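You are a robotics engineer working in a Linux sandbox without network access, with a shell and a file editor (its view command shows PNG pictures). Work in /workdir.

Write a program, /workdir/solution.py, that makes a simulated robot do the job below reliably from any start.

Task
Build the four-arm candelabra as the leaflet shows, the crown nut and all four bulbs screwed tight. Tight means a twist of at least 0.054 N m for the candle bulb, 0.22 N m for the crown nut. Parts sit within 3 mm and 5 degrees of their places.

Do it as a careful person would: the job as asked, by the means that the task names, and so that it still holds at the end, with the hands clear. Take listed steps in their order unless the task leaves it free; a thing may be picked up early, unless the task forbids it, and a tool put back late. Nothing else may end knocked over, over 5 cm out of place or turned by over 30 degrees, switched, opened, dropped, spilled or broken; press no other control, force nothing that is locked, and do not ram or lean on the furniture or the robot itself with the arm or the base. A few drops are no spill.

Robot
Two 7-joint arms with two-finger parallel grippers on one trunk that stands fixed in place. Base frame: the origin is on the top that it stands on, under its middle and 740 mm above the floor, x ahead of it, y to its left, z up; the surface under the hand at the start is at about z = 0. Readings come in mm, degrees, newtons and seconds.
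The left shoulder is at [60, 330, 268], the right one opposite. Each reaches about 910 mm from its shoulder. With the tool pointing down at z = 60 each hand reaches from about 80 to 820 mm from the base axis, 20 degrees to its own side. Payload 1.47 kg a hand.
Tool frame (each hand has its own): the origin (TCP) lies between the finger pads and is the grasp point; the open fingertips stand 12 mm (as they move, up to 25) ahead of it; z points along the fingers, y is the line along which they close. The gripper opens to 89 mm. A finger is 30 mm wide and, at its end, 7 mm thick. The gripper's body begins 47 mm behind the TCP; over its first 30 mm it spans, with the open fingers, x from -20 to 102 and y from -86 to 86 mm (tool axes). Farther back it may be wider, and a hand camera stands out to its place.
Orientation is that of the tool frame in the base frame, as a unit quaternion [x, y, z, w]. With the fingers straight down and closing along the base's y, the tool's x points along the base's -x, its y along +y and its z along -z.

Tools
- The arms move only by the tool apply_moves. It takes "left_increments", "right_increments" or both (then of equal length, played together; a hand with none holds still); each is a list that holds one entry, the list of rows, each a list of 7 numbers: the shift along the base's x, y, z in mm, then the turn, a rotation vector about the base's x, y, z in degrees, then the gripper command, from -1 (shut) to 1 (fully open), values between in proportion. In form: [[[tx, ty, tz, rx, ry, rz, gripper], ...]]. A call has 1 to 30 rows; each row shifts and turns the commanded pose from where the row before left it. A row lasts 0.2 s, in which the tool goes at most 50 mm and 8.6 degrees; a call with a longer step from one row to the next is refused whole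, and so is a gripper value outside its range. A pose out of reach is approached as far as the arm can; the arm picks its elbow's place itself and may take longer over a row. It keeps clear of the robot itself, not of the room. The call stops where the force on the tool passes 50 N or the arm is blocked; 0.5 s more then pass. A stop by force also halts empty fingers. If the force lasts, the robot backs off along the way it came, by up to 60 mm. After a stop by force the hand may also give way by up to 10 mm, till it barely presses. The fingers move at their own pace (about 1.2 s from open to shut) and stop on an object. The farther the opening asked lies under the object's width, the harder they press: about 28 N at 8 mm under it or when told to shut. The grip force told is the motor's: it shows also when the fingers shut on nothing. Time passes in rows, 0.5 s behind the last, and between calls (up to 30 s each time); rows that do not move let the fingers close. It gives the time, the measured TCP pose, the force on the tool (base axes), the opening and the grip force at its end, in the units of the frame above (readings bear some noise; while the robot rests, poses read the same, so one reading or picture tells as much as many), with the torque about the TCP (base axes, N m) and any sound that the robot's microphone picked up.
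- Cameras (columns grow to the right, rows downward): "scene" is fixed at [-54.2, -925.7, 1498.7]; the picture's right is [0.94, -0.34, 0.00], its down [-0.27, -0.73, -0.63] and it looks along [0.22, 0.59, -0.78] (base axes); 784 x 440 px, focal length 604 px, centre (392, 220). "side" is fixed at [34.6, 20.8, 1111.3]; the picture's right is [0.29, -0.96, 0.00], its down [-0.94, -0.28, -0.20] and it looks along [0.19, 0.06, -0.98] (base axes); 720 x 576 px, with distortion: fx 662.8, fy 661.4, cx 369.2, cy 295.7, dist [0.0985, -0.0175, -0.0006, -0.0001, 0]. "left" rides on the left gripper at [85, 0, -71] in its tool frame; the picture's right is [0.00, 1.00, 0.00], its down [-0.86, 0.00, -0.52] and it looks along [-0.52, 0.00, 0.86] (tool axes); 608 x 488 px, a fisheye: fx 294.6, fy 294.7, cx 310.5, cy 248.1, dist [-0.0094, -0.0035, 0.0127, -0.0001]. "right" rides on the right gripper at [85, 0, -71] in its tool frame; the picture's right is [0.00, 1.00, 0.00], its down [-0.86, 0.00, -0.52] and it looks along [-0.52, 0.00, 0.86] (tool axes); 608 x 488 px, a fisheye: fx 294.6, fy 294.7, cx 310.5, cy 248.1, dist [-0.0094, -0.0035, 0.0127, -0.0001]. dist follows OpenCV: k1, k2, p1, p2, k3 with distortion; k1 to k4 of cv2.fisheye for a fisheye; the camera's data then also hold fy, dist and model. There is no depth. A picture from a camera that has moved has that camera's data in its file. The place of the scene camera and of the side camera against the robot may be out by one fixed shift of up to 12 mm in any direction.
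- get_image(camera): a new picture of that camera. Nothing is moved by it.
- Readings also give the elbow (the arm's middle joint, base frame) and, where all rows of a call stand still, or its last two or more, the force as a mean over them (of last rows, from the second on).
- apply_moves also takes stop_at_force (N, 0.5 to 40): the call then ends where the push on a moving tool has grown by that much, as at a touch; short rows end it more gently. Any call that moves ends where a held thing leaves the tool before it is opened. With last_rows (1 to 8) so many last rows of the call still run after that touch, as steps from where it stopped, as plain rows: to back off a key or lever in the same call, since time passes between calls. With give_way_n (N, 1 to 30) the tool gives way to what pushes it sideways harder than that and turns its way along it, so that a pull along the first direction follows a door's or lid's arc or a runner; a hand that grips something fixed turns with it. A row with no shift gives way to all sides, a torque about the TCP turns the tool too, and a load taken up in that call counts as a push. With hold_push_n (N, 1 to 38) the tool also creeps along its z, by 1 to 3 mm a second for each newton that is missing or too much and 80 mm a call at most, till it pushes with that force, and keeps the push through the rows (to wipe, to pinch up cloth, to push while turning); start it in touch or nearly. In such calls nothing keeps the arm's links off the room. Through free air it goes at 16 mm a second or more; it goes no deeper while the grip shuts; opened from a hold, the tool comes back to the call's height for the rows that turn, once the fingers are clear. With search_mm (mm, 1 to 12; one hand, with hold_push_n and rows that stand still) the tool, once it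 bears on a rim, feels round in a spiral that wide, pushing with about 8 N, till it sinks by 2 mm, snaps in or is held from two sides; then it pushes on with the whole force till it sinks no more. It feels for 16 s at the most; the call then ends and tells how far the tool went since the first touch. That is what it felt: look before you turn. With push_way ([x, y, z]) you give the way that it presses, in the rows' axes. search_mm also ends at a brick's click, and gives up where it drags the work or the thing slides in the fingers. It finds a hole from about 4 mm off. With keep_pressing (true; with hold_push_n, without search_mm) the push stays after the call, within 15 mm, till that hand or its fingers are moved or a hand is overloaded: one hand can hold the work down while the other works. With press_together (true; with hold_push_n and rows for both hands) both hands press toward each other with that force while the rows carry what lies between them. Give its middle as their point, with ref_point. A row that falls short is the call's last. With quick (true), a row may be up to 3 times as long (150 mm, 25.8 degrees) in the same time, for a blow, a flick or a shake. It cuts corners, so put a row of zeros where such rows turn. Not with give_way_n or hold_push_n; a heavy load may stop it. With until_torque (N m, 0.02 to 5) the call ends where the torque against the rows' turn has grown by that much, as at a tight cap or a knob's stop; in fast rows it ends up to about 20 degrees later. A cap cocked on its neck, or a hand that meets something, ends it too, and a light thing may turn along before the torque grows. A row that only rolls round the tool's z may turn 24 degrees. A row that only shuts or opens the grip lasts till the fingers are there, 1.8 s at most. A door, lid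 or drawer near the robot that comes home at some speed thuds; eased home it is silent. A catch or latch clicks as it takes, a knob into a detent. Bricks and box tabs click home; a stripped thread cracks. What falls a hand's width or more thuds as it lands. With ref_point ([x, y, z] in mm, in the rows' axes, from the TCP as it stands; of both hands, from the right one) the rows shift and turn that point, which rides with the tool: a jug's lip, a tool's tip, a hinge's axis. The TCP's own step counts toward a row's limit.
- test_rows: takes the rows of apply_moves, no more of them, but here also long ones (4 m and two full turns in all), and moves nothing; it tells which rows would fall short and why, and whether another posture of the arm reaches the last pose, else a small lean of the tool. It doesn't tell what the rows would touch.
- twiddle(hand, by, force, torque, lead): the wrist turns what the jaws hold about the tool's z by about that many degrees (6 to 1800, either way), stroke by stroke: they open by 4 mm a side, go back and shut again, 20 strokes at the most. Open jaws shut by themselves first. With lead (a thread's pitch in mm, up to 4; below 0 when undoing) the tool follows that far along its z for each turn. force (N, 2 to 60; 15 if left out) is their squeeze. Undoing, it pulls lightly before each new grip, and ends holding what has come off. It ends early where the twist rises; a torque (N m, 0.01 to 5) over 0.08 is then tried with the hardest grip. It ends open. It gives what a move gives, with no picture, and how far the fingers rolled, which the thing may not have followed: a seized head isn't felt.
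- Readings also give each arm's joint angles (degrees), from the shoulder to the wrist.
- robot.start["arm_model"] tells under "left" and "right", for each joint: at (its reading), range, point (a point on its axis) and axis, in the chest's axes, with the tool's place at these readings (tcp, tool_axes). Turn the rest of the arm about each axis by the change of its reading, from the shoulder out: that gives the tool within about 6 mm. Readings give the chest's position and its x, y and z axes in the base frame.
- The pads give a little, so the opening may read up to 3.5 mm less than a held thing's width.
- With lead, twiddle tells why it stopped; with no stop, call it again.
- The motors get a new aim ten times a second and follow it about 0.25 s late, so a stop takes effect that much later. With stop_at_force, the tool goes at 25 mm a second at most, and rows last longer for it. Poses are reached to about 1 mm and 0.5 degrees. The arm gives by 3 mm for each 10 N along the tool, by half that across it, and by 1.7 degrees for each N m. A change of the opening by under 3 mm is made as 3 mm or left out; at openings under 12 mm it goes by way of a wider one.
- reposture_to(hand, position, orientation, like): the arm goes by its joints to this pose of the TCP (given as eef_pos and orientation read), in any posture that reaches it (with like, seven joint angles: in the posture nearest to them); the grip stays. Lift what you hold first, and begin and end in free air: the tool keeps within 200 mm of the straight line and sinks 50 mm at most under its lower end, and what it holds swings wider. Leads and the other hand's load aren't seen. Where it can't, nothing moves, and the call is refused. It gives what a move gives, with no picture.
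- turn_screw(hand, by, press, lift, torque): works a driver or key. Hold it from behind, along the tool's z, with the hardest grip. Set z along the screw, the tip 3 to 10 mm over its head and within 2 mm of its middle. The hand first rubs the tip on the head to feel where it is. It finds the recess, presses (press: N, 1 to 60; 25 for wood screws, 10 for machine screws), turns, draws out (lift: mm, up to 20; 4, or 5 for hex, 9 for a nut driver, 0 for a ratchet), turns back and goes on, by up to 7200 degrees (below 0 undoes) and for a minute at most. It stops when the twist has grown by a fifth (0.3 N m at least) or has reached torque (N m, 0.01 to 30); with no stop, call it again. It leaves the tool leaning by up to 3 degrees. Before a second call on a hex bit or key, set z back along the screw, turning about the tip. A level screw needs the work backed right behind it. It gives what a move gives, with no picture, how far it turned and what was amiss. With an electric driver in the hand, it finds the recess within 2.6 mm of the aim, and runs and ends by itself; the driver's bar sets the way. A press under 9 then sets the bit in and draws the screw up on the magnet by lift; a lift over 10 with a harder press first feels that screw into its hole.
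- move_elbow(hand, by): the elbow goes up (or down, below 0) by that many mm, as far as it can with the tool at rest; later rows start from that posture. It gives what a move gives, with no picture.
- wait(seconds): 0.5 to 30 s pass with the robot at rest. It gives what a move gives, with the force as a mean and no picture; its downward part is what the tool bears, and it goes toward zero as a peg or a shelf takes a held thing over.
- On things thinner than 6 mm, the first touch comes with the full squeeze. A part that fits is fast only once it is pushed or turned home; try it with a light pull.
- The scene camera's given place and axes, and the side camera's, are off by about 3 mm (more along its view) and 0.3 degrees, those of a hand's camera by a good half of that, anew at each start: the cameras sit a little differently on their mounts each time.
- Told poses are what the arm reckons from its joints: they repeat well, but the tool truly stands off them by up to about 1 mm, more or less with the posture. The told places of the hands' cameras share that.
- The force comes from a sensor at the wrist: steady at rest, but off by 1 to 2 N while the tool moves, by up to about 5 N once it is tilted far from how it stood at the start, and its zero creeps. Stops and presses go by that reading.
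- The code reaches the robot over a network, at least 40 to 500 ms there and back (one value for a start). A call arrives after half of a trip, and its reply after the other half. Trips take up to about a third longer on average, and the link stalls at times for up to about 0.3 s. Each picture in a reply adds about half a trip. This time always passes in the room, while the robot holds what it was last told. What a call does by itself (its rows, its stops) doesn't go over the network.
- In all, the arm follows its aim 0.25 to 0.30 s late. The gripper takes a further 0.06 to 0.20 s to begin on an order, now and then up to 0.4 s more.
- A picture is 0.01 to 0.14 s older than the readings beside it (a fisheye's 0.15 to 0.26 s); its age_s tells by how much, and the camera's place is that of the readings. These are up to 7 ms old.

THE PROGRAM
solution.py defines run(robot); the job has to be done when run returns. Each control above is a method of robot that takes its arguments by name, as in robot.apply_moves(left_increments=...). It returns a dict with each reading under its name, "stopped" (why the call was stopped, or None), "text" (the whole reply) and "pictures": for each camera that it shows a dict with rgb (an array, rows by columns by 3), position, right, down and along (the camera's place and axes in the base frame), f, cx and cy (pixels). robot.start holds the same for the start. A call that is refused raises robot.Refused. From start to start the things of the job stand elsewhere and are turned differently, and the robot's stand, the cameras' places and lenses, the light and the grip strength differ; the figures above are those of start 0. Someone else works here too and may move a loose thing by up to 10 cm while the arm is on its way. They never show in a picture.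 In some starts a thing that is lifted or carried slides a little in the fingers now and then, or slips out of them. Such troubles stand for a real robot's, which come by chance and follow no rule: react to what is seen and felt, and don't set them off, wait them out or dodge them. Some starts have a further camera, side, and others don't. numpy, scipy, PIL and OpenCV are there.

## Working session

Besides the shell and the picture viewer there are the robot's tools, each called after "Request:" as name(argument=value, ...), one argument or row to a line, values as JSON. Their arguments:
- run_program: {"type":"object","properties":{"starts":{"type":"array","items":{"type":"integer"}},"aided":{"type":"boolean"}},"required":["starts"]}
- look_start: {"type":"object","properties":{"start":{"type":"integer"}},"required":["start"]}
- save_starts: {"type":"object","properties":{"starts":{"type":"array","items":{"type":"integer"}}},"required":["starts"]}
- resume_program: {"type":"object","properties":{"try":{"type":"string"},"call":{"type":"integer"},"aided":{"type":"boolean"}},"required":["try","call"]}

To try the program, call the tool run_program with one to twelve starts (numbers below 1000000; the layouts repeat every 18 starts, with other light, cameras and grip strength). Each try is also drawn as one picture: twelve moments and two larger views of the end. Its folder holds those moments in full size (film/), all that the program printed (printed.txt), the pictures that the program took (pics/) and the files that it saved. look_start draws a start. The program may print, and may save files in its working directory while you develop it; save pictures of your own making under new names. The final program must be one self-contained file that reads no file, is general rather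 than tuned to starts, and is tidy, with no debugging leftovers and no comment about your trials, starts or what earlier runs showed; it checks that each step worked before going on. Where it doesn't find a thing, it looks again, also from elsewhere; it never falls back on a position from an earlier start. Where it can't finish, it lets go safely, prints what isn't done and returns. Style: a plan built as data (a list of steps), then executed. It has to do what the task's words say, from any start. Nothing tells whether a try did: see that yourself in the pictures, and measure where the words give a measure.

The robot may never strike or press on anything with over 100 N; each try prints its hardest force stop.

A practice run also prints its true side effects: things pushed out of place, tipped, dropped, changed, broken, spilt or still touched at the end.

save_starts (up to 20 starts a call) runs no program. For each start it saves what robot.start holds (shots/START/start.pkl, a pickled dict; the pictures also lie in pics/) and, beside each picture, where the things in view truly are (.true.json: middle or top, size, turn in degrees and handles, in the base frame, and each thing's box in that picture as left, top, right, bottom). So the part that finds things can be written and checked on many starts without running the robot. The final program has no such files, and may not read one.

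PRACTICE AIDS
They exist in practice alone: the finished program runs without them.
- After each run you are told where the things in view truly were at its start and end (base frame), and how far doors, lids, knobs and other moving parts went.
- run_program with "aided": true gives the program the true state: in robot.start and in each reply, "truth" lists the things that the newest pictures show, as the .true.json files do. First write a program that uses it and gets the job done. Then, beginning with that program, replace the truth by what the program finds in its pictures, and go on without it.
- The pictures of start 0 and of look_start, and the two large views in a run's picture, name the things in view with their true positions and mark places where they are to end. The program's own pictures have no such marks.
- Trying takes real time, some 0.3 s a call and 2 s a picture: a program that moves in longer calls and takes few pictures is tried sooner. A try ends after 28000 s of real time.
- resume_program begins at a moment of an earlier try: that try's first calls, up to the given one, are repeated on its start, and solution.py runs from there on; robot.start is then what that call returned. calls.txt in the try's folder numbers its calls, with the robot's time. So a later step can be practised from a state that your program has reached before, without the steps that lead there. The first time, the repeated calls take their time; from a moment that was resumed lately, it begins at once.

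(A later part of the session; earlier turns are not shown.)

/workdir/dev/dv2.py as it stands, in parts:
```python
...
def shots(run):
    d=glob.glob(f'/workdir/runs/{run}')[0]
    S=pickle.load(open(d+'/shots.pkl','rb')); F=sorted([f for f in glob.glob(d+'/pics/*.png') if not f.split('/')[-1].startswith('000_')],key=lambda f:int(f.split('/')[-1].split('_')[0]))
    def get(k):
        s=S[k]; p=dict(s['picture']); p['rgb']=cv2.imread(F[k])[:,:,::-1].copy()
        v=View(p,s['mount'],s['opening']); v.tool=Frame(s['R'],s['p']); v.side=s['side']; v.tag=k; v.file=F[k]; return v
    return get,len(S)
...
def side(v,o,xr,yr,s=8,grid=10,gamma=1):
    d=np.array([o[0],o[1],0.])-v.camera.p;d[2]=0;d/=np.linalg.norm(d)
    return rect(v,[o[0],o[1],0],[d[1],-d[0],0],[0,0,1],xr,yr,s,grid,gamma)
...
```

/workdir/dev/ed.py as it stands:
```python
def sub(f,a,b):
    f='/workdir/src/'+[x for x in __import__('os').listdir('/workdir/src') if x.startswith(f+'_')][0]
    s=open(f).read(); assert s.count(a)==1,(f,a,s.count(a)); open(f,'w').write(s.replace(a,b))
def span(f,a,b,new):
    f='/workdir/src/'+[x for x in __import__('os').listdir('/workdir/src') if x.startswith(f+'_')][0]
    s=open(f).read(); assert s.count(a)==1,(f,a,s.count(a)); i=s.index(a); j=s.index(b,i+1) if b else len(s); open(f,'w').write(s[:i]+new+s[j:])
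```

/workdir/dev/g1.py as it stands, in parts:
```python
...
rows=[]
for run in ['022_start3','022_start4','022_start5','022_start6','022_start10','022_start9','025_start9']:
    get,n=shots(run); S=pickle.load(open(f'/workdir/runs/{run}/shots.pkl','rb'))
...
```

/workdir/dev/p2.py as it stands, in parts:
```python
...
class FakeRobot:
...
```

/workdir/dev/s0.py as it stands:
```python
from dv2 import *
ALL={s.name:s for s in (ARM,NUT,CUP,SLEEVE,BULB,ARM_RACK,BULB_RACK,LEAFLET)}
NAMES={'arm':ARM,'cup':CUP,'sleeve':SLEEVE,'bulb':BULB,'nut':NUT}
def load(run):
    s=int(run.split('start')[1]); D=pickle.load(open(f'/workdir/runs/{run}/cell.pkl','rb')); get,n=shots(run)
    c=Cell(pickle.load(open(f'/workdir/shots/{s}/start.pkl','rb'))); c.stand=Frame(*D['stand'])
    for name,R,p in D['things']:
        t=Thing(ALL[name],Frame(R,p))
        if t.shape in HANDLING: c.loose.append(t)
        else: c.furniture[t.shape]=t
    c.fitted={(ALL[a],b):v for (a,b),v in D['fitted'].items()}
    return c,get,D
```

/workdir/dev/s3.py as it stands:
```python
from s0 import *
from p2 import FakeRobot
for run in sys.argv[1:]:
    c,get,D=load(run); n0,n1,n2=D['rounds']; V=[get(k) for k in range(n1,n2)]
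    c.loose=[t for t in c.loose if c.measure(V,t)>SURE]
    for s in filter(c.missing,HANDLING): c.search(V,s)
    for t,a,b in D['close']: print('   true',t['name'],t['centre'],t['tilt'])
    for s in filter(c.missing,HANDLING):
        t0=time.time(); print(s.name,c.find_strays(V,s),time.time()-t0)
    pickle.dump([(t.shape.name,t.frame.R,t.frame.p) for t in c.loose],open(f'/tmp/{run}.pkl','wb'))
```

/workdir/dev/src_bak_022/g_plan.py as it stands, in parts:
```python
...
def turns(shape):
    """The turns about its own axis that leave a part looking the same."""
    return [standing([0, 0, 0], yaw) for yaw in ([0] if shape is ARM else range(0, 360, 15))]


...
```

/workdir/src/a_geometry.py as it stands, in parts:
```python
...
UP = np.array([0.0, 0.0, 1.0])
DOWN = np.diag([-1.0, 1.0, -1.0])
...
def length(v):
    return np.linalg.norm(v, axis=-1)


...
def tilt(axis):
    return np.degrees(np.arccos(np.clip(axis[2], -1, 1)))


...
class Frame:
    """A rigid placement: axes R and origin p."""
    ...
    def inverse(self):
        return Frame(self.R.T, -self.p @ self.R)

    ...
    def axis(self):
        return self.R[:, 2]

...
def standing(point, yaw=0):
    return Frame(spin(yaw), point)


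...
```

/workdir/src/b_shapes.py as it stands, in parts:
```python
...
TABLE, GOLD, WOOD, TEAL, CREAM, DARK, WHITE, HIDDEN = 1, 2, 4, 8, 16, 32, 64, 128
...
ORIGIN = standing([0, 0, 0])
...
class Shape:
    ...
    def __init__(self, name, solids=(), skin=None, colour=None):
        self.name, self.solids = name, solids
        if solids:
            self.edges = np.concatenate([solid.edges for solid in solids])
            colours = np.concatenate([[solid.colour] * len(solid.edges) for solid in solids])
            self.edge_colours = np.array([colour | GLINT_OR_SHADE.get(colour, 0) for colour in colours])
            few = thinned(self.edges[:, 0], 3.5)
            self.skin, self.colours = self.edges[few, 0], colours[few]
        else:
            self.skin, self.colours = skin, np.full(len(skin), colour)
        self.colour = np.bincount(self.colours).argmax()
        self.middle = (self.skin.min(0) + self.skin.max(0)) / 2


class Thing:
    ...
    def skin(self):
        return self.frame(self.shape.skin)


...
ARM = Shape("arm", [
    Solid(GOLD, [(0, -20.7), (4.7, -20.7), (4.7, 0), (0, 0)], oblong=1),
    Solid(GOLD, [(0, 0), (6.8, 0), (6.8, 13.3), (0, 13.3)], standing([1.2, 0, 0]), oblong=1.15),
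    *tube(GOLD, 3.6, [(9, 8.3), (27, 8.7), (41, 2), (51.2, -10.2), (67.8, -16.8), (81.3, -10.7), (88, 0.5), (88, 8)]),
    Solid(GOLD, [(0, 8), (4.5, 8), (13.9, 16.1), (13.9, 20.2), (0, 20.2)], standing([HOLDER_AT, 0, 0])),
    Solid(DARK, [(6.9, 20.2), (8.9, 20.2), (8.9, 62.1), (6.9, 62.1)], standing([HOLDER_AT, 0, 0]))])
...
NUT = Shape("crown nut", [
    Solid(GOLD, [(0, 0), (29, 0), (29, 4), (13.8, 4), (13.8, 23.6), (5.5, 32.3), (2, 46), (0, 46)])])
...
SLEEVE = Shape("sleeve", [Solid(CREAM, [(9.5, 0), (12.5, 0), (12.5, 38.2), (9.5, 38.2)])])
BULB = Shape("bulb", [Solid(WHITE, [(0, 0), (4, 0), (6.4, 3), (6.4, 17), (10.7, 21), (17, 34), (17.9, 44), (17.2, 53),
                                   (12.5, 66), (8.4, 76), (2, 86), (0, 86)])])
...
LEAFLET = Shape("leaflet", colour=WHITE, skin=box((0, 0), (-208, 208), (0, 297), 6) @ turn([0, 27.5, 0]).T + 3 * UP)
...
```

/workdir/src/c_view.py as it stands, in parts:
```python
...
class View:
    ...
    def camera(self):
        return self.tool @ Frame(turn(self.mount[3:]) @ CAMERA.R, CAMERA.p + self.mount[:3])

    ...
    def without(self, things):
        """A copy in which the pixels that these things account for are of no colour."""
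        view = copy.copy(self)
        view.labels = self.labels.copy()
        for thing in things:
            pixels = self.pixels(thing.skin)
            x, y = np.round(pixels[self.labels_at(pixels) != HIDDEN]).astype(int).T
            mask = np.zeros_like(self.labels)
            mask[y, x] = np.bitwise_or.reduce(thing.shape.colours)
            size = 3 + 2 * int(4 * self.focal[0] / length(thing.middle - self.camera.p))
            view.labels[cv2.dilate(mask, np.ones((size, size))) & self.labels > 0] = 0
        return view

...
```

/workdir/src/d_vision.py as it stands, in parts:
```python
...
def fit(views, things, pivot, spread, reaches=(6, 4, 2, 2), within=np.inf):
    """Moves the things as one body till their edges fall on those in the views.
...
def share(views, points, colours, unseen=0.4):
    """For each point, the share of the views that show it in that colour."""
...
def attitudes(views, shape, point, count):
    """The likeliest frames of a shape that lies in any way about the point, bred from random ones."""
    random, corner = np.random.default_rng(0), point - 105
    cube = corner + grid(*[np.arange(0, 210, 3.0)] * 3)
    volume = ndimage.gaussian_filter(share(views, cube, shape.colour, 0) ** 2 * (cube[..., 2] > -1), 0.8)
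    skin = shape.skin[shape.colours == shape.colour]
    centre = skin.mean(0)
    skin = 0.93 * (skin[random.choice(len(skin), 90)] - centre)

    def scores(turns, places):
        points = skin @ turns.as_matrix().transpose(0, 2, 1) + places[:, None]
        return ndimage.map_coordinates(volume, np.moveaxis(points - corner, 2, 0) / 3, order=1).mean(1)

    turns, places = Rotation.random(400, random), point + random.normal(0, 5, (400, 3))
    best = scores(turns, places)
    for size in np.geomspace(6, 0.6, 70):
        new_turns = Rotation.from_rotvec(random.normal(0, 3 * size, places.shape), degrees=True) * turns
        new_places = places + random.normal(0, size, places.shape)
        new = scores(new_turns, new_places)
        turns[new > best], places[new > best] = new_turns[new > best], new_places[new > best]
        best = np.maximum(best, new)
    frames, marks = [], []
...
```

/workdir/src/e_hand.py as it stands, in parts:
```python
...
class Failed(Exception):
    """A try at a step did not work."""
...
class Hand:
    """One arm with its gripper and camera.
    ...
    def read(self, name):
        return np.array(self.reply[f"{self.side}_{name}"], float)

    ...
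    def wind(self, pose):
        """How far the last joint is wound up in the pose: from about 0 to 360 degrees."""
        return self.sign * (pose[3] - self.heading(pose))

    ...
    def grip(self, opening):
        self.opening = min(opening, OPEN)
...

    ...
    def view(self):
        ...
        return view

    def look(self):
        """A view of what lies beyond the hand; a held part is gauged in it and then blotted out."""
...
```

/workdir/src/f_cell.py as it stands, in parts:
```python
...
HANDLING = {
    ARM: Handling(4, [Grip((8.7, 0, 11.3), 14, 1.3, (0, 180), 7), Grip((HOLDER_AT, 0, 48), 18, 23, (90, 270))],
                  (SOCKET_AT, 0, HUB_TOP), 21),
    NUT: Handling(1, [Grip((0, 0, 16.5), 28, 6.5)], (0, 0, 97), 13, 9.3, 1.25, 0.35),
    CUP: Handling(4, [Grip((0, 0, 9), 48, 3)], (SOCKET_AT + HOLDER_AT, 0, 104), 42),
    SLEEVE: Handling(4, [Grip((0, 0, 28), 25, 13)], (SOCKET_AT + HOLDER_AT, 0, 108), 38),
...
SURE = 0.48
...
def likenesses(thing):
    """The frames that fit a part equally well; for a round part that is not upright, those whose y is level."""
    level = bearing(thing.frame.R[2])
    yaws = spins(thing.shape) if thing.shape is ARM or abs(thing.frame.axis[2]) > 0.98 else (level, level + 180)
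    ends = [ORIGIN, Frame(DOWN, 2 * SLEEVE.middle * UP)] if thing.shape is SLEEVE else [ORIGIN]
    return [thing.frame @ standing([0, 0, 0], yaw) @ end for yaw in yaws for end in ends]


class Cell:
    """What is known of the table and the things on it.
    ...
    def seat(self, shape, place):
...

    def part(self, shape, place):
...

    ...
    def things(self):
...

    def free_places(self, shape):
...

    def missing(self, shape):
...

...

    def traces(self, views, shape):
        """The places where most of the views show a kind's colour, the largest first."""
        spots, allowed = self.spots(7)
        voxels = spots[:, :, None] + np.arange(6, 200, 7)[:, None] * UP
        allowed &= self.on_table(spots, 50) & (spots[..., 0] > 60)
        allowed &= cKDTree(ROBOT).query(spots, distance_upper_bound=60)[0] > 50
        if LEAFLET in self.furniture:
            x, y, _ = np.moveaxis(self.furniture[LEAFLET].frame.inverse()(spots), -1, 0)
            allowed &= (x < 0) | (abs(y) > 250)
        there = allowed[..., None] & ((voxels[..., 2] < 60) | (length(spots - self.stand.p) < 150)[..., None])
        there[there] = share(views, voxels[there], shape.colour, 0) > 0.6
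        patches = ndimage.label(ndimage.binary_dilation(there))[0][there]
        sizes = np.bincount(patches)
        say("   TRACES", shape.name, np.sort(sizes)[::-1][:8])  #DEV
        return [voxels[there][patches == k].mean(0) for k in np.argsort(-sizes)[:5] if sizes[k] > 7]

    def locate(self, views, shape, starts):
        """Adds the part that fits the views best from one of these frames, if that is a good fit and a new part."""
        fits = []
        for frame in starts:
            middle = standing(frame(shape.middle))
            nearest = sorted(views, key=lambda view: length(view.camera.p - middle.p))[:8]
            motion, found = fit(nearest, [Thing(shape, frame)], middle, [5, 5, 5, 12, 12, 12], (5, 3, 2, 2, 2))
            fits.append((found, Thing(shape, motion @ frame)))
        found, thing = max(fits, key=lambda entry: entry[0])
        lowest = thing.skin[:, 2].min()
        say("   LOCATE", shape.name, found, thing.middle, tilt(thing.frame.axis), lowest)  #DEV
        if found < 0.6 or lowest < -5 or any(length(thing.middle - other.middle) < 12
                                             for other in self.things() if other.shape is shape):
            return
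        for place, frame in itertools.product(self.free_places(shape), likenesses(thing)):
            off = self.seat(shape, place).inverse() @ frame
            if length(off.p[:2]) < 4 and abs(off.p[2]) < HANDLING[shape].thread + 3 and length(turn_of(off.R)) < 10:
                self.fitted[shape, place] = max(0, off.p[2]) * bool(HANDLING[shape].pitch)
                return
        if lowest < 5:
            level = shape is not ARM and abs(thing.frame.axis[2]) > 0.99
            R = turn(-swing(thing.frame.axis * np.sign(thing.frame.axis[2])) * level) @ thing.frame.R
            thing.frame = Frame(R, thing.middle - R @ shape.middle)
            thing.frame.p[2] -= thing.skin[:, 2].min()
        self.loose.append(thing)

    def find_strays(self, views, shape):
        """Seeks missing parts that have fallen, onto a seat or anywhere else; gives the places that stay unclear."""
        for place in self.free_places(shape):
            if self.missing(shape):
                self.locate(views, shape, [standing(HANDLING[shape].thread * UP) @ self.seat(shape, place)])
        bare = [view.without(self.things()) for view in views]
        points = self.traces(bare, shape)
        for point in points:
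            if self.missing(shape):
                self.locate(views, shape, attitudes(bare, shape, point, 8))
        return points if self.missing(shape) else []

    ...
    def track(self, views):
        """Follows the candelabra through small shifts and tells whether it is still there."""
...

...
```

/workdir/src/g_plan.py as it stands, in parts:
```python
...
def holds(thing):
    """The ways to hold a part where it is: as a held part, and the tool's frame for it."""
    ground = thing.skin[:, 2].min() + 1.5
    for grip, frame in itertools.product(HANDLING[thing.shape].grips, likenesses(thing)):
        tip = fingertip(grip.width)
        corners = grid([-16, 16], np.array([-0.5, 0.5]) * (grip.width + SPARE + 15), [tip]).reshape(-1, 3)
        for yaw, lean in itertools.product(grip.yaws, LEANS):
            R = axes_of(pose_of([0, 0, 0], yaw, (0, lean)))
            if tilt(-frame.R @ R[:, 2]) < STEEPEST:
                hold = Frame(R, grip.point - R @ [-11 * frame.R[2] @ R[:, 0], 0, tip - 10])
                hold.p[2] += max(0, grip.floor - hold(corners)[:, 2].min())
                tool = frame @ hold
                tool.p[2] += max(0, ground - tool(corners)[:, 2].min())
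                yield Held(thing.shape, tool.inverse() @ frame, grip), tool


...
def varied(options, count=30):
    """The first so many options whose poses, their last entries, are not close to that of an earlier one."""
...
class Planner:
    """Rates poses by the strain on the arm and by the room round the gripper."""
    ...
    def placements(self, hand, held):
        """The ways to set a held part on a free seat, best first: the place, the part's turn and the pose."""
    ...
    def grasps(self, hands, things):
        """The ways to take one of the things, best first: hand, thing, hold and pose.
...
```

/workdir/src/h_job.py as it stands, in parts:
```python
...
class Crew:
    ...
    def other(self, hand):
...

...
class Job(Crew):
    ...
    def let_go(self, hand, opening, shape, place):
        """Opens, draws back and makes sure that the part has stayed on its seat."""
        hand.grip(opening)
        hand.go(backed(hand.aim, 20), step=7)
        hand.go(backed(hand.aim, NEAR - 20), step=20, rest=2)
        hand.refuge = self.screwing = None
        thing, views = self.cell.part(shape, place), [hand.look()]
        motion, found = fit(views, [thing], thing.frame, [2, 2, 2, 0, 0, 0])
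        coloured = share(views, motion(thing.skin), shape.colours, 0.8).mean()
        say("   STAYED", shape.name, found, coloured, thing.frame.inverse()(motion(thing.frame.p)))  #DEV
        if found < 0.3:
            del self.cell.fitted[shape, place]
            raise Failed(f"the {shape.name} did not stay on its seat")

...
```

```bash
cd /workdir/dev; python3 - <<'E'
from ed import *
sub('c','mask[y, x] = np.bitwise_or.reduce(thing.shape.colours)','mask[y, x] = HIDDEN - 1 if thing.shape is LEAFLET else np.bitwise_or.reduce(thing.shape.colours)')
span('d','    volume = ndimage.gaussian_filter(share(views, cube','    turns, places = Rotation.random','''    volumes = {colour: ndimage.gaussian_filter(share(views, cube, colour, 0) ** 2 * (cube[..., 2] > -1), 0.8)
               for colour in set(shape.colours)}
    chosen, centre = random.choice(len(shape.skin), 120), shape.skin[shape.colours == shape.colour].mean(0)

    def scores(turns, places):
        points = 0.95 * (shape.skin[chosen] - centre) @ turns.as_matrix().transpose(0, 2, 1) + places[:, None]
        return sum(ndimage.map_coordinates(volume, (points[:, shape.colours[chosen] == colour] - corner).T / 3,
                                           order=1).sum(0) for colour, volume in volumes.items())

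''')
span('f','    def locate(self, views, shape, starts):','        lowest = thing.skin','''    def locate(self, views, shape, starts):
        """Adds the part that fits the views best from one of these frames, if that is a good fit and a new part."""
        def fitted(frame):
            middle = standing(frame(shape.middle))
            nearest = sorted(views, key=lambda view: length(view.camera.p - middle.p))[:8]
            motion, found = fit(nearest, [Thing(shape, frame)], middle, [5, 5, 5, 12, 12, 12], (5, 3, 2, 2, 2))
            return found, Thing(shape, motion @ frame)

        _, thing = max(map(fitted, starts), key=lambda entry: entry[0])
        found, thing = max(fitted(thing.frame), fitted(thing.frame @ shape.upended), key=lambda entry: entry[0])
''')
sub('f','ends = [ORIGIN, Frame(DOWN, 2 * SLEEVE.middle * UP)] if thing.shape is SLEEVE else [ORIGIN]','ends = [ORIGIN, SLEEVE.upended] if thing.shape is SLEEVE else [ORIGIN]')
sub('b','''        self.middle = (self.skin.min(0) + self.skin.max(0)) / 2
''','''        self.middle = (self.skin.min(0) + self.skin.max(0)) / 2
        self.upended = Frame(DOWN, self.middle - DOWN @ self.middle)
''')
sub('f','''        for place in self.free_places(shape):
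            if self.missing(shape):
''','''        for place in self.free_places(shape):
            if self.missing(shape):
''')
E
sed -i 's/V=\[get(k) for k in range(n1,n2)\]/V=[get(k) for k in (range(n1,n2) if os.environ.get("R") else range(n0,n1))]/; s/^from p2 import FakeRobot/import os/' s3.py
(R=1 python3 s3.py 027_start0 027_start2 027_start5 027_start13 > /tmp/o1 &  python3 s3.py 027_start0 027_start2 027_start5 027_start13 > /tmp/o0; wait); for f in /tmp/o0 /tmp/o1; do grep -v "TRACES\|true" $f | awk '!/LOCATE/ || $3>0.42' | cut -c1-150; echo; done
```

```text
   LOCATE arm 0.69 [382.13 194.81  12.19] 91.58 1.31
   LOCATE arm 0.72 [400.29 414.15  43.79] 63.46 10.03
arm [] 9.1543128490448
   LOCATE sleeve 0.9 [481.55  -9.32  14.44] 92.69 1.11
   LOCATE sleeve 0.89 [ 369.57 -177.     14.32] 89.73 1.7
sleeve [] 4.277939796447754
   LOCATE bulb 0.92 [ 460.06 -135.97   41.77] 92.56 23.93
   LOCATE bulb 0.9 [453.86  26.7   17.99] 92.79 0.1
bulb [] 4.974196910858154
   LOCATE arm 0.78 [394.75 200.3   30.9 ] 97.67 9.25
   LOCATE arm 0.71 [337.46 169.58  11.57] 92.13 0.26
arm [] 9.263059377670288
   LOCATE sleeve 0.87 [ 346.46 -161.41   15.79] 90.72 3.01
   LOCATE sleeve 0.85 [ 354.42 -103.1    16.04] 89.7 3.58
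sleeve [] 4.479853391647339
   LOCATE bulb 0.89 [429.68 -18.44  19.  ] 94.05 1.04
   LOCATE bulb 0.84 [ 509.53 -196.54   18.41] 92.78 0.43
bulb [] 5.498030424118042
   LOCATE arm 0.74 [402.39 333.77  32.4 ] 90.55 8.9
   LOCATE arm 0.74 [323.6  104.19  13.93] 99.3 -1.66
arm [] 8.39191198348999
   LOCATE sleeve 0.92 [ 393.15 -127.54   13.32] 90.52 0.59
   LOCATE sleeve 0.92 [ 319.05 -238.24   13.38] 89.16 0.64
sleeve [] 4.577010631561279
   LOCATE bulb 0.88 [ 260.34 -337.55   17.13] 92.57 -0.75
   LOCATE bulb 0.88 [415.18 -53.85  16.83] 93.15 -1.04
bulb [] 5.06860876083374
   LOCATE arm 0.62 [112.11 156.92  11.58] 91.98 0.66
   LOCATE arm 0.75 [320.9  265.78  55.67] 23.79 9.64
arm [] 11.95189905166626
   LOCATE sleeve 0.86 [460.91 -62.61  12.64] 89.31 -0.09
sleeve [] 2.5985500812530518
   LOCATE bulb 0.86 [404.01 -93.09  18.04] 92.23 0.11
   LOCATE bulb 0.45 [481.54 189.67  15.03] 74.4 -3.62
bulb [array([404.83, -93.53,  24.71]), array([191.1 , 107.1 , 179.74]), array([ 66. , 332. ,  30.5]), array([  66. , -333. ,   30.5]), array([472. , 1

   LOCATE arm 0.61 [381.9  194.12  11.29] 91.99 -0.03
   LOCATE arm 0.74 [399.8  413.96  43.41] 64.35 9.57
arm [] 8.531972885131836
   LOCATE sleeve 0.85 [481.54 -10.35  14.59] 91.07 1.68
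   LOCATE sleeve 0.87 [ 369.4  -178.21   13.69] 90.11 1.11
sleeve [] 4.351333379745483
   LOCATE bulb 0.9 [ 459.45 -137.46   41.87] 92.46 23.95
   LOCATE bulb 0.89 [453.99  25.6   17.71] 92.0 -0.16
bulb [] 5.1900434494018555
   LOCATE arm 0.76 [336.86 168.76  11.72] 90.71 -0.3
   LOCATE arm 0.72 [393.87 199.22  31.7 ] 97.76 9.23
arm [] 8.467172622680664
   LOCATE sleeve 0.89 [ 353.14 -103.66   15.38] 91.32 2.47
   LOCATE sleeve 0.59 [ 505.73 -194.91   29.04] 54.29 8.63
sleeve [array([ 348.26, -132.93,   25.14]), array([673.25, 567.08,  54.42]), array([ 669.91, -590.73,   53.73]), array([ 66.  , 337.25,  41.  ]), arra
   LOCATE bulb 0.86 [428.91 -19.04  19.49] 96.39 1.31
   LOCATE bulb 0.77 [ 508.42 -197.25   20.27] 95.01 2.2
bulb [] 5.540165185928345
   LOCATE arm 0.75 [323.08 104.15  15.25] 99.05 -0.11
   LOCATE arm 0.77 [402.22 332.92  34.03] 91.81 11.09
arm [] 8.784684896469116
   LOCATE sleeve 0.93 [ 318.76 -237.81   13.54] 90.92 0.73
   LOCATE sleeve 0.96 [ 392.54 -127.37   13.93] 90.05 1.38
sleeve [] 4.045411109924316
   LOCATE bulb 0.9 [414.74 -53.79  17.86] 92.21 -0.05
   LOCATE bulb 0.91 [ 260.07 -336.85   17.04] 91.86 -0.9
bulb [] 5.089901447296143
   LOCATE arm 0.65 [111.33 157.65  10.23] 91.08 -0.52
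   LOCATE arm 0.71 [320.16 266.32  55.89] 23.75 9.86
arm [] 8.943035364151001
   LOCATE sleeve 0.43 [192.9  -65.23 125.72] 1.67 106.32
   LOCATE sleeve 0.89 [460.89 -63.1   11.73] 91.22 -1.22
sleeve [] 2.6615078449249268
   LOCATE bulb 0.86 [403.97 -92.69  16.42] 92.89 -1.52
   LOCATE bulb 0.55 [484.19 217.96  19.38] 99.2 0.91
   LOCATE bulb 0.45 [192.99 459.69  14.27] 45.86 -18.16
bulb [array([403.17, -92.89,  23.49]), array([  66. , -333. ,   30.5]), array([ 66. , 332. ,  30.5]), array([472., 209.,   6.]), array([189.2, 474.8, 
```

```bash
cd /workdir/dev; python3 - <<'E'
from ed import *
sub('f','distance_upper_bound=60)[0] > 50','distance_upper_bound=70)[0] > 63')
E
cat > s4.py <<'E'
from s0 import *
import re
say0=say
for run in ['025_start9','025_start8','022_start10','022_start4']:
    get,n=shots(run); tags=[]; s=int(run.split('start')[1])
    for l in open(f'/workdir/runs/{run}/log.txt'):
        if l.startswith(('FAILED','STEP')): tags=[]
        if '# pic' in l: tags.append(int(l.split()[-1]))
        if l.startswith('SURVEY'):
            T=eval(l[7:].replace('array','np.array')); 
            st=[t for t in T if t[0]=='stand'][0]
            c=Cell(pickle.load(open(f'/workdir/shots/{s}/start.pkl','rb'))); c.stand=standing(st[1]*[1,1,0],st[2])
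            for name,m,y in T:
                sh=ALL.get(name)
                if sh in HANDLING and m[2]>80: c.fitted[sh,min(range(HANDLING[sh].count),key=lambda p:length(c.seat(sh,p)(sh.middle)-m))]=0
            if not c.fitted: continue
            V=[get(k) for k in tags[:12]]; c.track(V); print(run,len(V),len(c.fitted))
            F=dict(c.fitted)
            for sh in HANDLING:
                out=[]
                def say(*a): out.append(round(float(a[2]),2))
                import dv2; dv2.say=say
                for p in range(HANDLING[sh].count):
                    c.fitted={k:v for k,v in F.items() if k!=(sh,p)}; c.loose=[]
                    c.locate(V,sh,[standing(HANDLING[sh].thread*UP)@c.seat(sh,p)])
                    out[-1]=('P' if (sh,p) in F else '-')+str(out[-1])+('A%.1f'%c.fitted[sh,p] if (sh,p) in c.fitted else 'LOOSE' if c.loose else '')
                dv2.say=say0
                print('    ',sh.name,out)
E
python3 s4.py | grep -v TRACK
```

```text
025_start9 6 4
     arm ['P0.66A0.0', 'P0.73A0.0', 'P0.72A0.0', 'P0.7A0.0']
     crown nut ['-0.42']
     drip cup ['-0.03', '-0.0', '-0.0', '-0.03']
     sleeve ['-0.37', '-0.44', '-0.39', '-0.45']
     bulb ['-0.26', '-0.22', '-0.27', '-0.32']
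025_start9 5 4
     arm ['P0.7A0.0', 'P0.75A0.0', 'P0.76A0.0', 'P0.72A0.0']
     crown nut ['-0.39']
     drip cup ['-0.09', '-0.01', '-0.04', '-0.04']
     sleeve ['-0.55', '-0.45', '-0.45', '-0.38']
     bulb ['-0.36', '-0.24', '-0.31', '-0.3']
025_start9 5 5
     arm ['P0.66A0.0', 'P0.48', 'P0.66A0.0', 'P0.55']
     crown nut ['P0.81A1.6']
     drip cup ['-0.07', '-0.0', '-0.0', '-0.06']
     sleeve ['-0.44', '-0.21', '-0.35', '-0.44']
     bulb ['-0.55', '-0.0', '-0.26', '-0.4']
025_start9 6 5
     arm ['P0.67A0.0', 'P0.63A0.0', 'P0.7A0.0', 'P0.54']
     crown nut ['P0.84A1.8']
     drip cup ['-0.1', '-0.0', '-0.02', '-0.06']
     sleeve ['-0.55', '-0.36', '-0.4', '-0.51']
     bulb ['-0.44', '-0.24', '-0.23', '-0.2']
025_start9 12 5
     arm ['P0.64A0.0', 'P0.65A0.0', 'P0.66A0.0', 'P0.6']
     crown nut ['P0.73A2.0']
     drip cup ['-0.07', '-0.02', '-0.02', '-0.08']
     sleeve ['-0.47', '-0.29', '-0.4', '-0.3']
     bulb ['-0.29', '-0.18', '-0.21', '-0.23']
025_start9 10 7
     arm ['P0.53', 'P0.59', 'P0.69A0.0', 'P0.62A0.0']
     crown nut ['P0.8A1.9']
     drip cup ['P0.78A0.0', 'P0.76A0.0', '-0.03', '-0.07']
     sleeve ['-0.45', '-0.38', '-0.39', '-0.39']
     bulb ['-0.34', '-0.28', '-0.24', '-0.32']
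025_start9 10 8
     arm ['P0.57', 'P0.54', 'P0.53', 'P0.6A0.0']
     crown nut ['P0.8A2.4']
     drip cup ['P0.77A0.0', 'P0.78A0.0', 'P0.71A0.0', '-0.01']
     sleeve ['-0.36', '-0.37', '-0.43', '-0.34']
     bulb ['-0.35', '-0.25', '-0.32', '-0.29']
025_start9 6 16
     arm ['P0.41', 'P0.33', 'P0.41', 'P0.4']
     crown nut ['P0.84A1.2']
     drip cup ['P0.58', 'P0.57', 'P0.54', 'P0.53']
     sleeve ['P0.89A0.0', 'P0.56', 'P0.65A0.0', 'P0.64A0.0']
     bulb ['-0.4', 'P0.8A0.0', 'P0.82A0.0', 'P0.8A0.0']
025_start9 6 16
     arm ['P0.38', 'P0.4', 'P0.38', 'P0.36']
     crown nut ['P0.79A1.6']
     drip cup ['P0.59', 'P0.49', 'P0.58', 'P0.52']
     sleeve ['P0.94A0.0', 'P0.48', 'P0.6', 'P0.68A0.0']
     bulb ['-0.33', 'P0.73A0.0', 'P0.86A0.5', 'P0.79A0.9']
025_start9 12 16
     arm ['P0.39', 'P0.33', 'P0.32', 'P0.36']
     crown nut ['P0.77A2.0']
     drip cup ['P0.62A0.0', 'P0.5', 'P0.54', 'P0.57']
     sleeve ['P0.85A0.0', 'P0.52', 'P0.58', 'P0.7A0.0']
     bulb ['-0.41', 'P0.83A0.0', 'P0.85A0.3', 'P0.78A0.4']
025_start8 6 4
     arm ['P0.61A0.0', 'P0.64A0.0', 'P0.63A0.0', 'P0.54']
     crown nut ['-0.38']
     drip cup ['-0.03', '-0.0', '-0.0', '-0.01']
     sleeve ['-0.39', '-0.42', '-0.39', '-0.36']
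     bulb ['-0.27', '-0.28', '-0.26', '-0.18']
025_start8 5 5
     arm ['P0.55', 'P0.49', 'P0.55', 'P0.5']
     crown nut ['P0.71A1.3']
     drip cup ['-0.11', '-0.0', '-0.0', '-0.0']
     sleeve ['-0.4', '-0.42', '-0.33', '-0.36']
     bulb ['-0.4', '-0.11', '-0.29', '-0.19']
025_start8 6 5
     arm ['P0.49', 'P0.57', 'P0.47', 'P0.49']
     crown nut ['P0.65A1.0']
     drip cup ['-0.1', '-0.0', '-0.03', '-0.0']
     sleeve ['-0.36', '-0.48', '-0.33', '-0.37']
     bulb ['-0.41', '-0.18', '-0.38', '-0.21']
025_start8 12 5
     arm ['P0.57', 'P0.52', 'P0.64A0.0', 'P0.57']
     crown nut ['P0.78A0.9']
     drip cup ['-0.08', '-0.04', '-0.02', '-0.02']
     sleeve ['-0.48', '-0.33', '-0.4', '-0.32']
     bulb ['-0.29', '-0.23', '-0.19', '-0.27']
025_start8 12 9
     arm ['P0.52', 'P0.5', 'P0.54', 'P0.49']
     crown nut ['P0.76A1.2']
     drip cup ['P0.72A0.0', 'P0.74A0.0', 'P0.75A0.0', 'P0.75A0.0']
     sleeve ['-0.32', '-0.33', '-0.43', '-0.43']
     bulb ['-0.26', '-0.2', '-0.2', '-0.18']
022_start10 12 5
     arm ['P0.61A0.0', 'P0.56', 'P0.62A0.0', 'P0.62A0.0']
     crown nut ['P0.78A1.7']
     drip cup ['-0.08', '-0.08', '-0.03', '-0.02']
     sleeve ['-0.42', '-0.42', '-0.39', '-0.4']
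     bulb ['-0.29', '-0.27', '-0.23', '-0.18']
022_start4 12 1
     arm ['P0.62LOOSE', '-0.1', '-0.11', '-0.15']
     crown nut ['-0.29']
     drip cup ['-0.01', '-0.08', '-0.0', '-0.05']
     sleeve ['-0.37', '-0.16', '-0.0', '-0.21']
     bulb ['-0.22', '-0.04', '-0.0', '-0.2']
```

```bash
cd /workdir/dev; python3 - <<'E'
s=open('s4.py').read()
i=s.index("                def say(*a)"); j=s.index("                print('    ',sh.name,out)")
s=s[:i]+'''                if not all((k,p) in F for k in list(HANDLING)[:list(HANDLING).index(sh)] for p in range(HANDLING[k].count)): continue
                if sh is not BULB and any(k is list(HANDLING)[list(HANDLING).index(sh)+1] for k,p in F) and sh is not NUT: continue
                for p in range(HANDLING[sh].count):
                    th=Thing(sh,standing(HANDLING[sh].thread/2*UP)@c.seat(sh,p)); m,found=fit(V,[th],th.frame,[1.5,1.5,4,0,0,0]); col=share(V,m(th.skin),sh.colours,.8).mean()
                    out.append(('P' if (sh,p) in F else '-')+'%.2f/%.2f'%(found,col))
'''+s[j:]
s=s.replace("'022_start4']","'022_start4','022_start7','022_start8','022_start9','021_start1','021_start2']")
open('s5.py','w').write(s)
E
python3 s5.py | grep -v TRACK; grep -h STAYED ../runs/025_start*/log.txt | sed 's/drip //; s/crown //' | awk '{a[$2]=a[$2]" "$3"/"$4} END{for(k in a) print k,a[k]}'
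```

```text
025_start9 6 4
     arm ['P0.63/0.67', 'P0.71/0.64', 'P0.74/0.62', 'P0.68/0.62']
     crown nut ['-0.40/0.91']
025_start9 5 4
     arm ['P0.68/0.63', 'P0.73/0.64', 'P0.73/0.64', 'P0.72/0.60']
     crown nut ['-0.44/0.88']
025_start9 5 5
     crown nut ['P0.77/0.94']
     drip cup ['-0.06/0.00', '-0.00/0.25', '-0.00/0.00', '-0.03/0.00']
025_start9 6 5
     crown nut ['P0.83/0.95']
     drip cup ['-0.07/0.00', '-0.00/0.00', '-0.00/0.00', '-0.01/0.00']
025_start9 12 5
     crown nut ['P0.74/0.94']
     drip cup ['-0.04/0.00', '-0.01/0.00', '-0.01/0.00', '-0.02/0.05']
025_start9 10 7
     crown nut ['P0.78/0.95']
     drip cup ['P0.77/0.78', 'P0.76/0.64', '-0.01/0.00', '-0.05/0.00']
025_start9 10 8
     crown nut ['P0.78/0.95']
     drip cup ['P0.77/0.73', 'P0.77/0.67', 'P0.70/0.64', '-0.03/0.00']
025_start9 6 16
     crown nut ['P0.85/0.97']
     bulb ['-0.32/0.40', 'P0.80/0.79', 'P0.82/0.82', 'P0.81/0.90']
025_start9 6 16
     crown nut ['P0.80/0.97']
     bulb ['-0.28/0.33', 'P0.72/0.81', 'P0.86/0.79', 'P0.79/0.82']
025_start9 12 16
     crown nut ['P0.75/0.95']
     bulb ['-0.32/0.48', 'P0.81/0.81', 'P0.85/0.84', 'P0.75/0.90']
025_start8 6 4
     arm ['P0.59/0.61', 'P0.62/0.56', 'P0.59/0.56', 'P0.58/0.61']
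     crown nut ['-0.25/0.75']
025_start8 5 5
     crown nut ['P0.67/0.94']
     drip cup ['-0.06/0.00', '-0.00/0.00', '-0.00/0.00', '-0.00/0.00']
025_start8 6 5
     crown nut ['P0.63/0.91']
     drip cup ['-0.04/0.00', '-0.00/0.00', '-0.02/0.28', '-0.00/0.00']
025_start8 12 5
     crown nut ['P0.79/0.96']
     drip cup ['-0.05/0.00', '-0.03/0.09', '-0.00/0.01', '-0.02/0.00']
025_start8 12 9
     crown nut ['P0.75/0.96']
     drip cup ['P0.71/0.70', 'P0.72/0.65', 'P0.75/0.63', 'P0.75/0.62']
     sleeve ['-0.26/0.05', '-0.25/0.06', '-0.23/0.01', '-0.28/0.02']
022_start10 12 5
     crown nut ['P0.76/0.96']
     drip cup ['-0.07/0.00', '-0.05/0.00', '-0.01/0.02', '-0.01/0.00']
022_start4 12 1
     arm ['P0.58/0.60', '-0.10/0.25', '-0.11/0.14', '-0.12/0.24']
022_start7 12 1
     arm ['-0.07/0.20', '-0.10/0.20', 'P0.70/0.60', '-0.07/0.24']
022_start7 10 1
     arm ['-0.09/0.16', '-0.13/0.25', 'P0.68/0.63', '-0.10/0.21']
022_start8 12 3
     arm ['-0.07/0.20', 'P0.56/0.62', 'P0.62/0.61', 'P0.60/0.62']
022_start8 12 3
     arm ['-0.09/0.17', 'P0.61/0.62', 'P0.64/0.61', 'P0.56/0.60']
022_start8 12 3
     arm ['-0.08/0.18', 'P0.60/0.63', 'P0.60/0.58', 'P0.59/0.61']
022_start8 10 3
     arm ['-0.11/0.18', 'P0.63/0.61', 'P0.64/0.60', 'P0.59/0.63']
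022_start9 12 7
     crown nut ['P0.81/0.95']
     drip cup ['P0.80/0.69', 'P0.77/0.64', '-0.02/0.00', '-0.01/0.00']
022_start9 10 7
     crown nut ['P0.77/0.96']
     drip cup ['P0.78/0.78', 'P0.78/0.66', '-0.01/0.00', '-0.03/0.00']
022_start9 12 7
     crown nut ['P0.76/0.96']
     drip cup ['P0.78/0.78', 'P0.78/0.66', '-0.01/0.00', '-0.05/0.00']
022_start9 12 7
     crown nut ['P0.81/0.96']
     drip cup ['P0.77/0.72', 'P0.78/0.61', '-0.00/0.00', '-0.01/0.00']
022_start9 12 8
     crown nut ['P0.80/0.96']
     drip cup ['P0.78/0.70', 'P0.77/0.63', '-0.00/0.00', 'P0.75/0.68']
022_start9 10 8
     crown nut ['P0.75/0.95']
     drip cup ['P0.75/0.79', 'P0.77/0.65', '-0.02/0.00', 'P0.77/0.76']
022_start9 12 8
     crown nut ['P0.74/0.95']
     drip cup ['P0.75/0.79', 'P0.77/0.65', '-0.01/0.00', 'P0.77/0.77']
022_start9 12 8
     crown nut ['P0.76/0.96']
     drip cup ['P0.76/0.72', 'P0.80/0.62', '-0.00/0.00', 'P0.75/0.72']
022_start9 12 8
     crown nut ['P0.79/0.95']
     drip cup ['P0.79/0.69', 'P0.75/0.61', '-0.02/0.00', 'P0.77/0.68']
021_start1 12 8
     crown nut ['P0.85/0.97']
     drip cup ['P0.79/0.70', 'P0.78/0.64', 'P0.79/0.63', '-0.01/0.00']
021_start2 12 16
     crown nut ['P0.81/0.95']
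     bulb ['P0.77/0.83', 'P0.77/0.81', '-0.20/0.18', 'P0.82/0.82']
021_start2 10 16
     crown nut ['P0.79/0.94']
     bulb ['P0.75/0.91', 'P0.81/0.82', '-0.20/0.15', 'P0.80/0.88']
nut  0.78/0.96 0.76/0.95 0.79/0.96
bulb  0.86/0.95 0.89/0.73 0.86/0.85 0.84/0.56 0.85/0.44 0.78/0.84 0.89/0.88 0.89/0.71 0.83/0.68 0.83/0.97 0.82/0.89 0.7/0.62
arm  0.62/0.73 0.69/0.66 0.64/0.66 0.57/0.68 0.64/0.74 0.66/0.67 0.64/0.68 0.66/0.68 0.74/0.72 0.68/0.71 0.71/0.7 0.69/0.68
cup  0.75/0.72 0.72/0.75 0.76/0.82 0.76/0.82 0.71/0.78 0.69/0.54 0.71/0.55 0.69/0.68 0.64/0.58 0.77/0.64 0.73/0.58 0.74/0.78
sleeve  0.9/0.85 0.91/0.84 0.91/0.84 0.82/0.89 0.88/0.85 0.87/0.85 0.89/0.87 0.89/0.93 0.91/0.86 0.86/0.86 0.9/0.92 0.8/0.78
```

```bash
cd /workdir/dev; python3 - <<'E'
from ed import *
span('f','        if found < 0.6 or lowest < -5','        for place, frame in','''        known = any(length(thing.middle - other.middle) < 12 for other in self.things() if other.shape is shape)
        if known or lowest < -5 or found < (0.55 if shape is ARM else 0.64):
            return
''')
span('f','        for place in self.free_places(shape):\n            if self.missing(shape):','        bare = ','''        for place in self.free_places(shape):
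            if self.missing(shape):
                self.confirm(views, shape, place, HANDLING[shape].thread / 2)
''')
sub('f','    def traces(self, views, shape):','''    def confirm(self, views, shape, place, height):
        """Enters a part as fitted if the views show it about that high over the seat, and tells whether they do."""
        self.fitted[shape, place] = height
        thing = self.part(shape, place)
        motion, found = fit(views, [thing], thing.frame, [2, 2, 2, 0, 0, 0])
        coloured = share(views, motion(thing.skin), shape.colours, 0.8).mean()
        say("   STAYED", shape.name, found, coloured, thing.frame.inverse()(motion(thing.frame.p)))  #DEV
        if found < SURE or coloured < 0.35:
            del self.fitted[shape, place]
        return (shape, place) in self.fitted

    def traces(self, views, shape):''')
span('h','        thing, views = self.cell.part(shape, place), [hand.look()]','            raise Failed(f"the {shape.name} did not stay','''        if not self.cell.confirm([hand.look()], shape, place, self.cell.fitted[shape, place]):
''')
E
cat > s6.py <<'E'
from s0 import *
from p2 import FakeRobot
for run in sys.argv[1:]:
    c,get,D=load(run); s=int(run.split('start')[1]); st=pickle.load(open(f'/workdir/shots/{s}/start.pkl','rb')); hands=[Hand(FakeRobot(st),x) for x in('left','right')]
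    c.loose=[Thing(ALL[n],Frame(R,p)) for n,R,p in pickle.load(open(f'/tmp/{run}.pkl','rb'))]; print(run)
    for shape in HANDLING:
        for th in [t for t in c.loose if t.shape is shape and abs(t.frame.axis[2])<.98]:
            t0=time.time(); P=Planner(c); out=[]
            for cost,(h,_,held,pose) in varied(P.grasps(hands,[th]),3):
                pl=next(P.placements(h,held),None)
                out.append(f'{cost:.0f} {h.side[0]} w{h.wind(pose):.0f} lean{pose[4:].round()} g{held.grip.width} -> '+(f'{pl[1][2][4:].round()}' if pl else 'DETOUR'))
            print('  ',shape.name,th.middle.round(),'%.0f'%tilt(th.frame.axis),out,'%.1fs'%(time.time()-t0))
        c.loose=[t for t in c.loose if t.shape is not shape]
        for p in range(HANDLING[shape].count): c.fitted[shape,p]=0
E
sed -i 's/for s in filter(c.missing,HANDLING):$/for s in filter(c.missing,list(HANDLING)[::-1]):/' s3.py; python3 s3.py 027_start0 027_start2 027_start5 027_start13 >/dev/null;  python3 s6.py 027_start0 027_start2 027_start5 027_start13
```

```text
027_start0
   arm [382. 195.  11.] 92 [] 0.0s
   arm [400. 414.  44.] 63 [] 0.0s
   sleeve [482.  -9.  13.] 93 [] 0.0s
   sleeve [ 370. -177.   13.] 90 [] 0.0s
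   bulb [454.  27.  18.] 93 [] 0.0s
   bulb [ 460. -136.   42.] 93 ['89 l w108 lean[-0. 23.] g35 -> DETOUR', '90 r w327 lean[-0. 23.] g35 -> DETOUR'] 0.1s
027_start2
   arm [395. 200.  31.] 98 [] 0.0s
   arm [337. 170.  11.] 92 [] 0.0s
   sleeve [ 354. -103.   12.] 90 [] 0.1s
   sleeve [ 346. -161.   13.] 91 ['30 r w136 lean[-0. 44.] g25 -> [ -0. -45.]', '31 r w316 lean[  0. -34.] g25 -> [-0. 55.]'] 4.2s
   bulb [430. -18.  18.] 94 [] 0.0s
   bulb [ 510. -197.   18.] 93 [] 0.0s
027_start5
   arm [402. 334.  32.] 91 [] 0.0s
   arm [324. 104.  16.] 99 [] 0.0s
   sleeve [ 393. -128.   13.] 91 [] 0.0s
   sleeve [ 319. -238.   13.] 89 ['89 l w98 lean[ 0. 21.] g25 -> DETOUR', '92 r w346 lean[ 0. 21.] g25 -> DETOUR'] 0.1s
   bulb [ 260. -338.   18.] 93 ['36 r w253 lean[-0. 48.] g35 -> [  0. -45.]', '37 r w72 lean[  0. -38.] g35 -> [-0. 55.]'] 0.5s
   bulb [415. -54.  18.] 93 [] 0.0s
027_start13
   arm [112. 157.  11.] 92 ['40 l w101 lean[-5. 47.] g18 -> [ -0. -45.]'] 0.1s
   arm [321. 266.  56.] 24 ['30 l w193 lean[-0.  9.] g14 -> [ -0. -15.]', '32 r w243 lean[-0. -1.] g14 -> [ -0. -25.]', '32 l w193 lean[ -0. -11.] g14 -> [ -0. -35.]'] 1.2s
   sleeve [461. -63.  13.] 89 [] 0.1s
   bulb [404. -93.  18.] 92 [] 0.0s
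```

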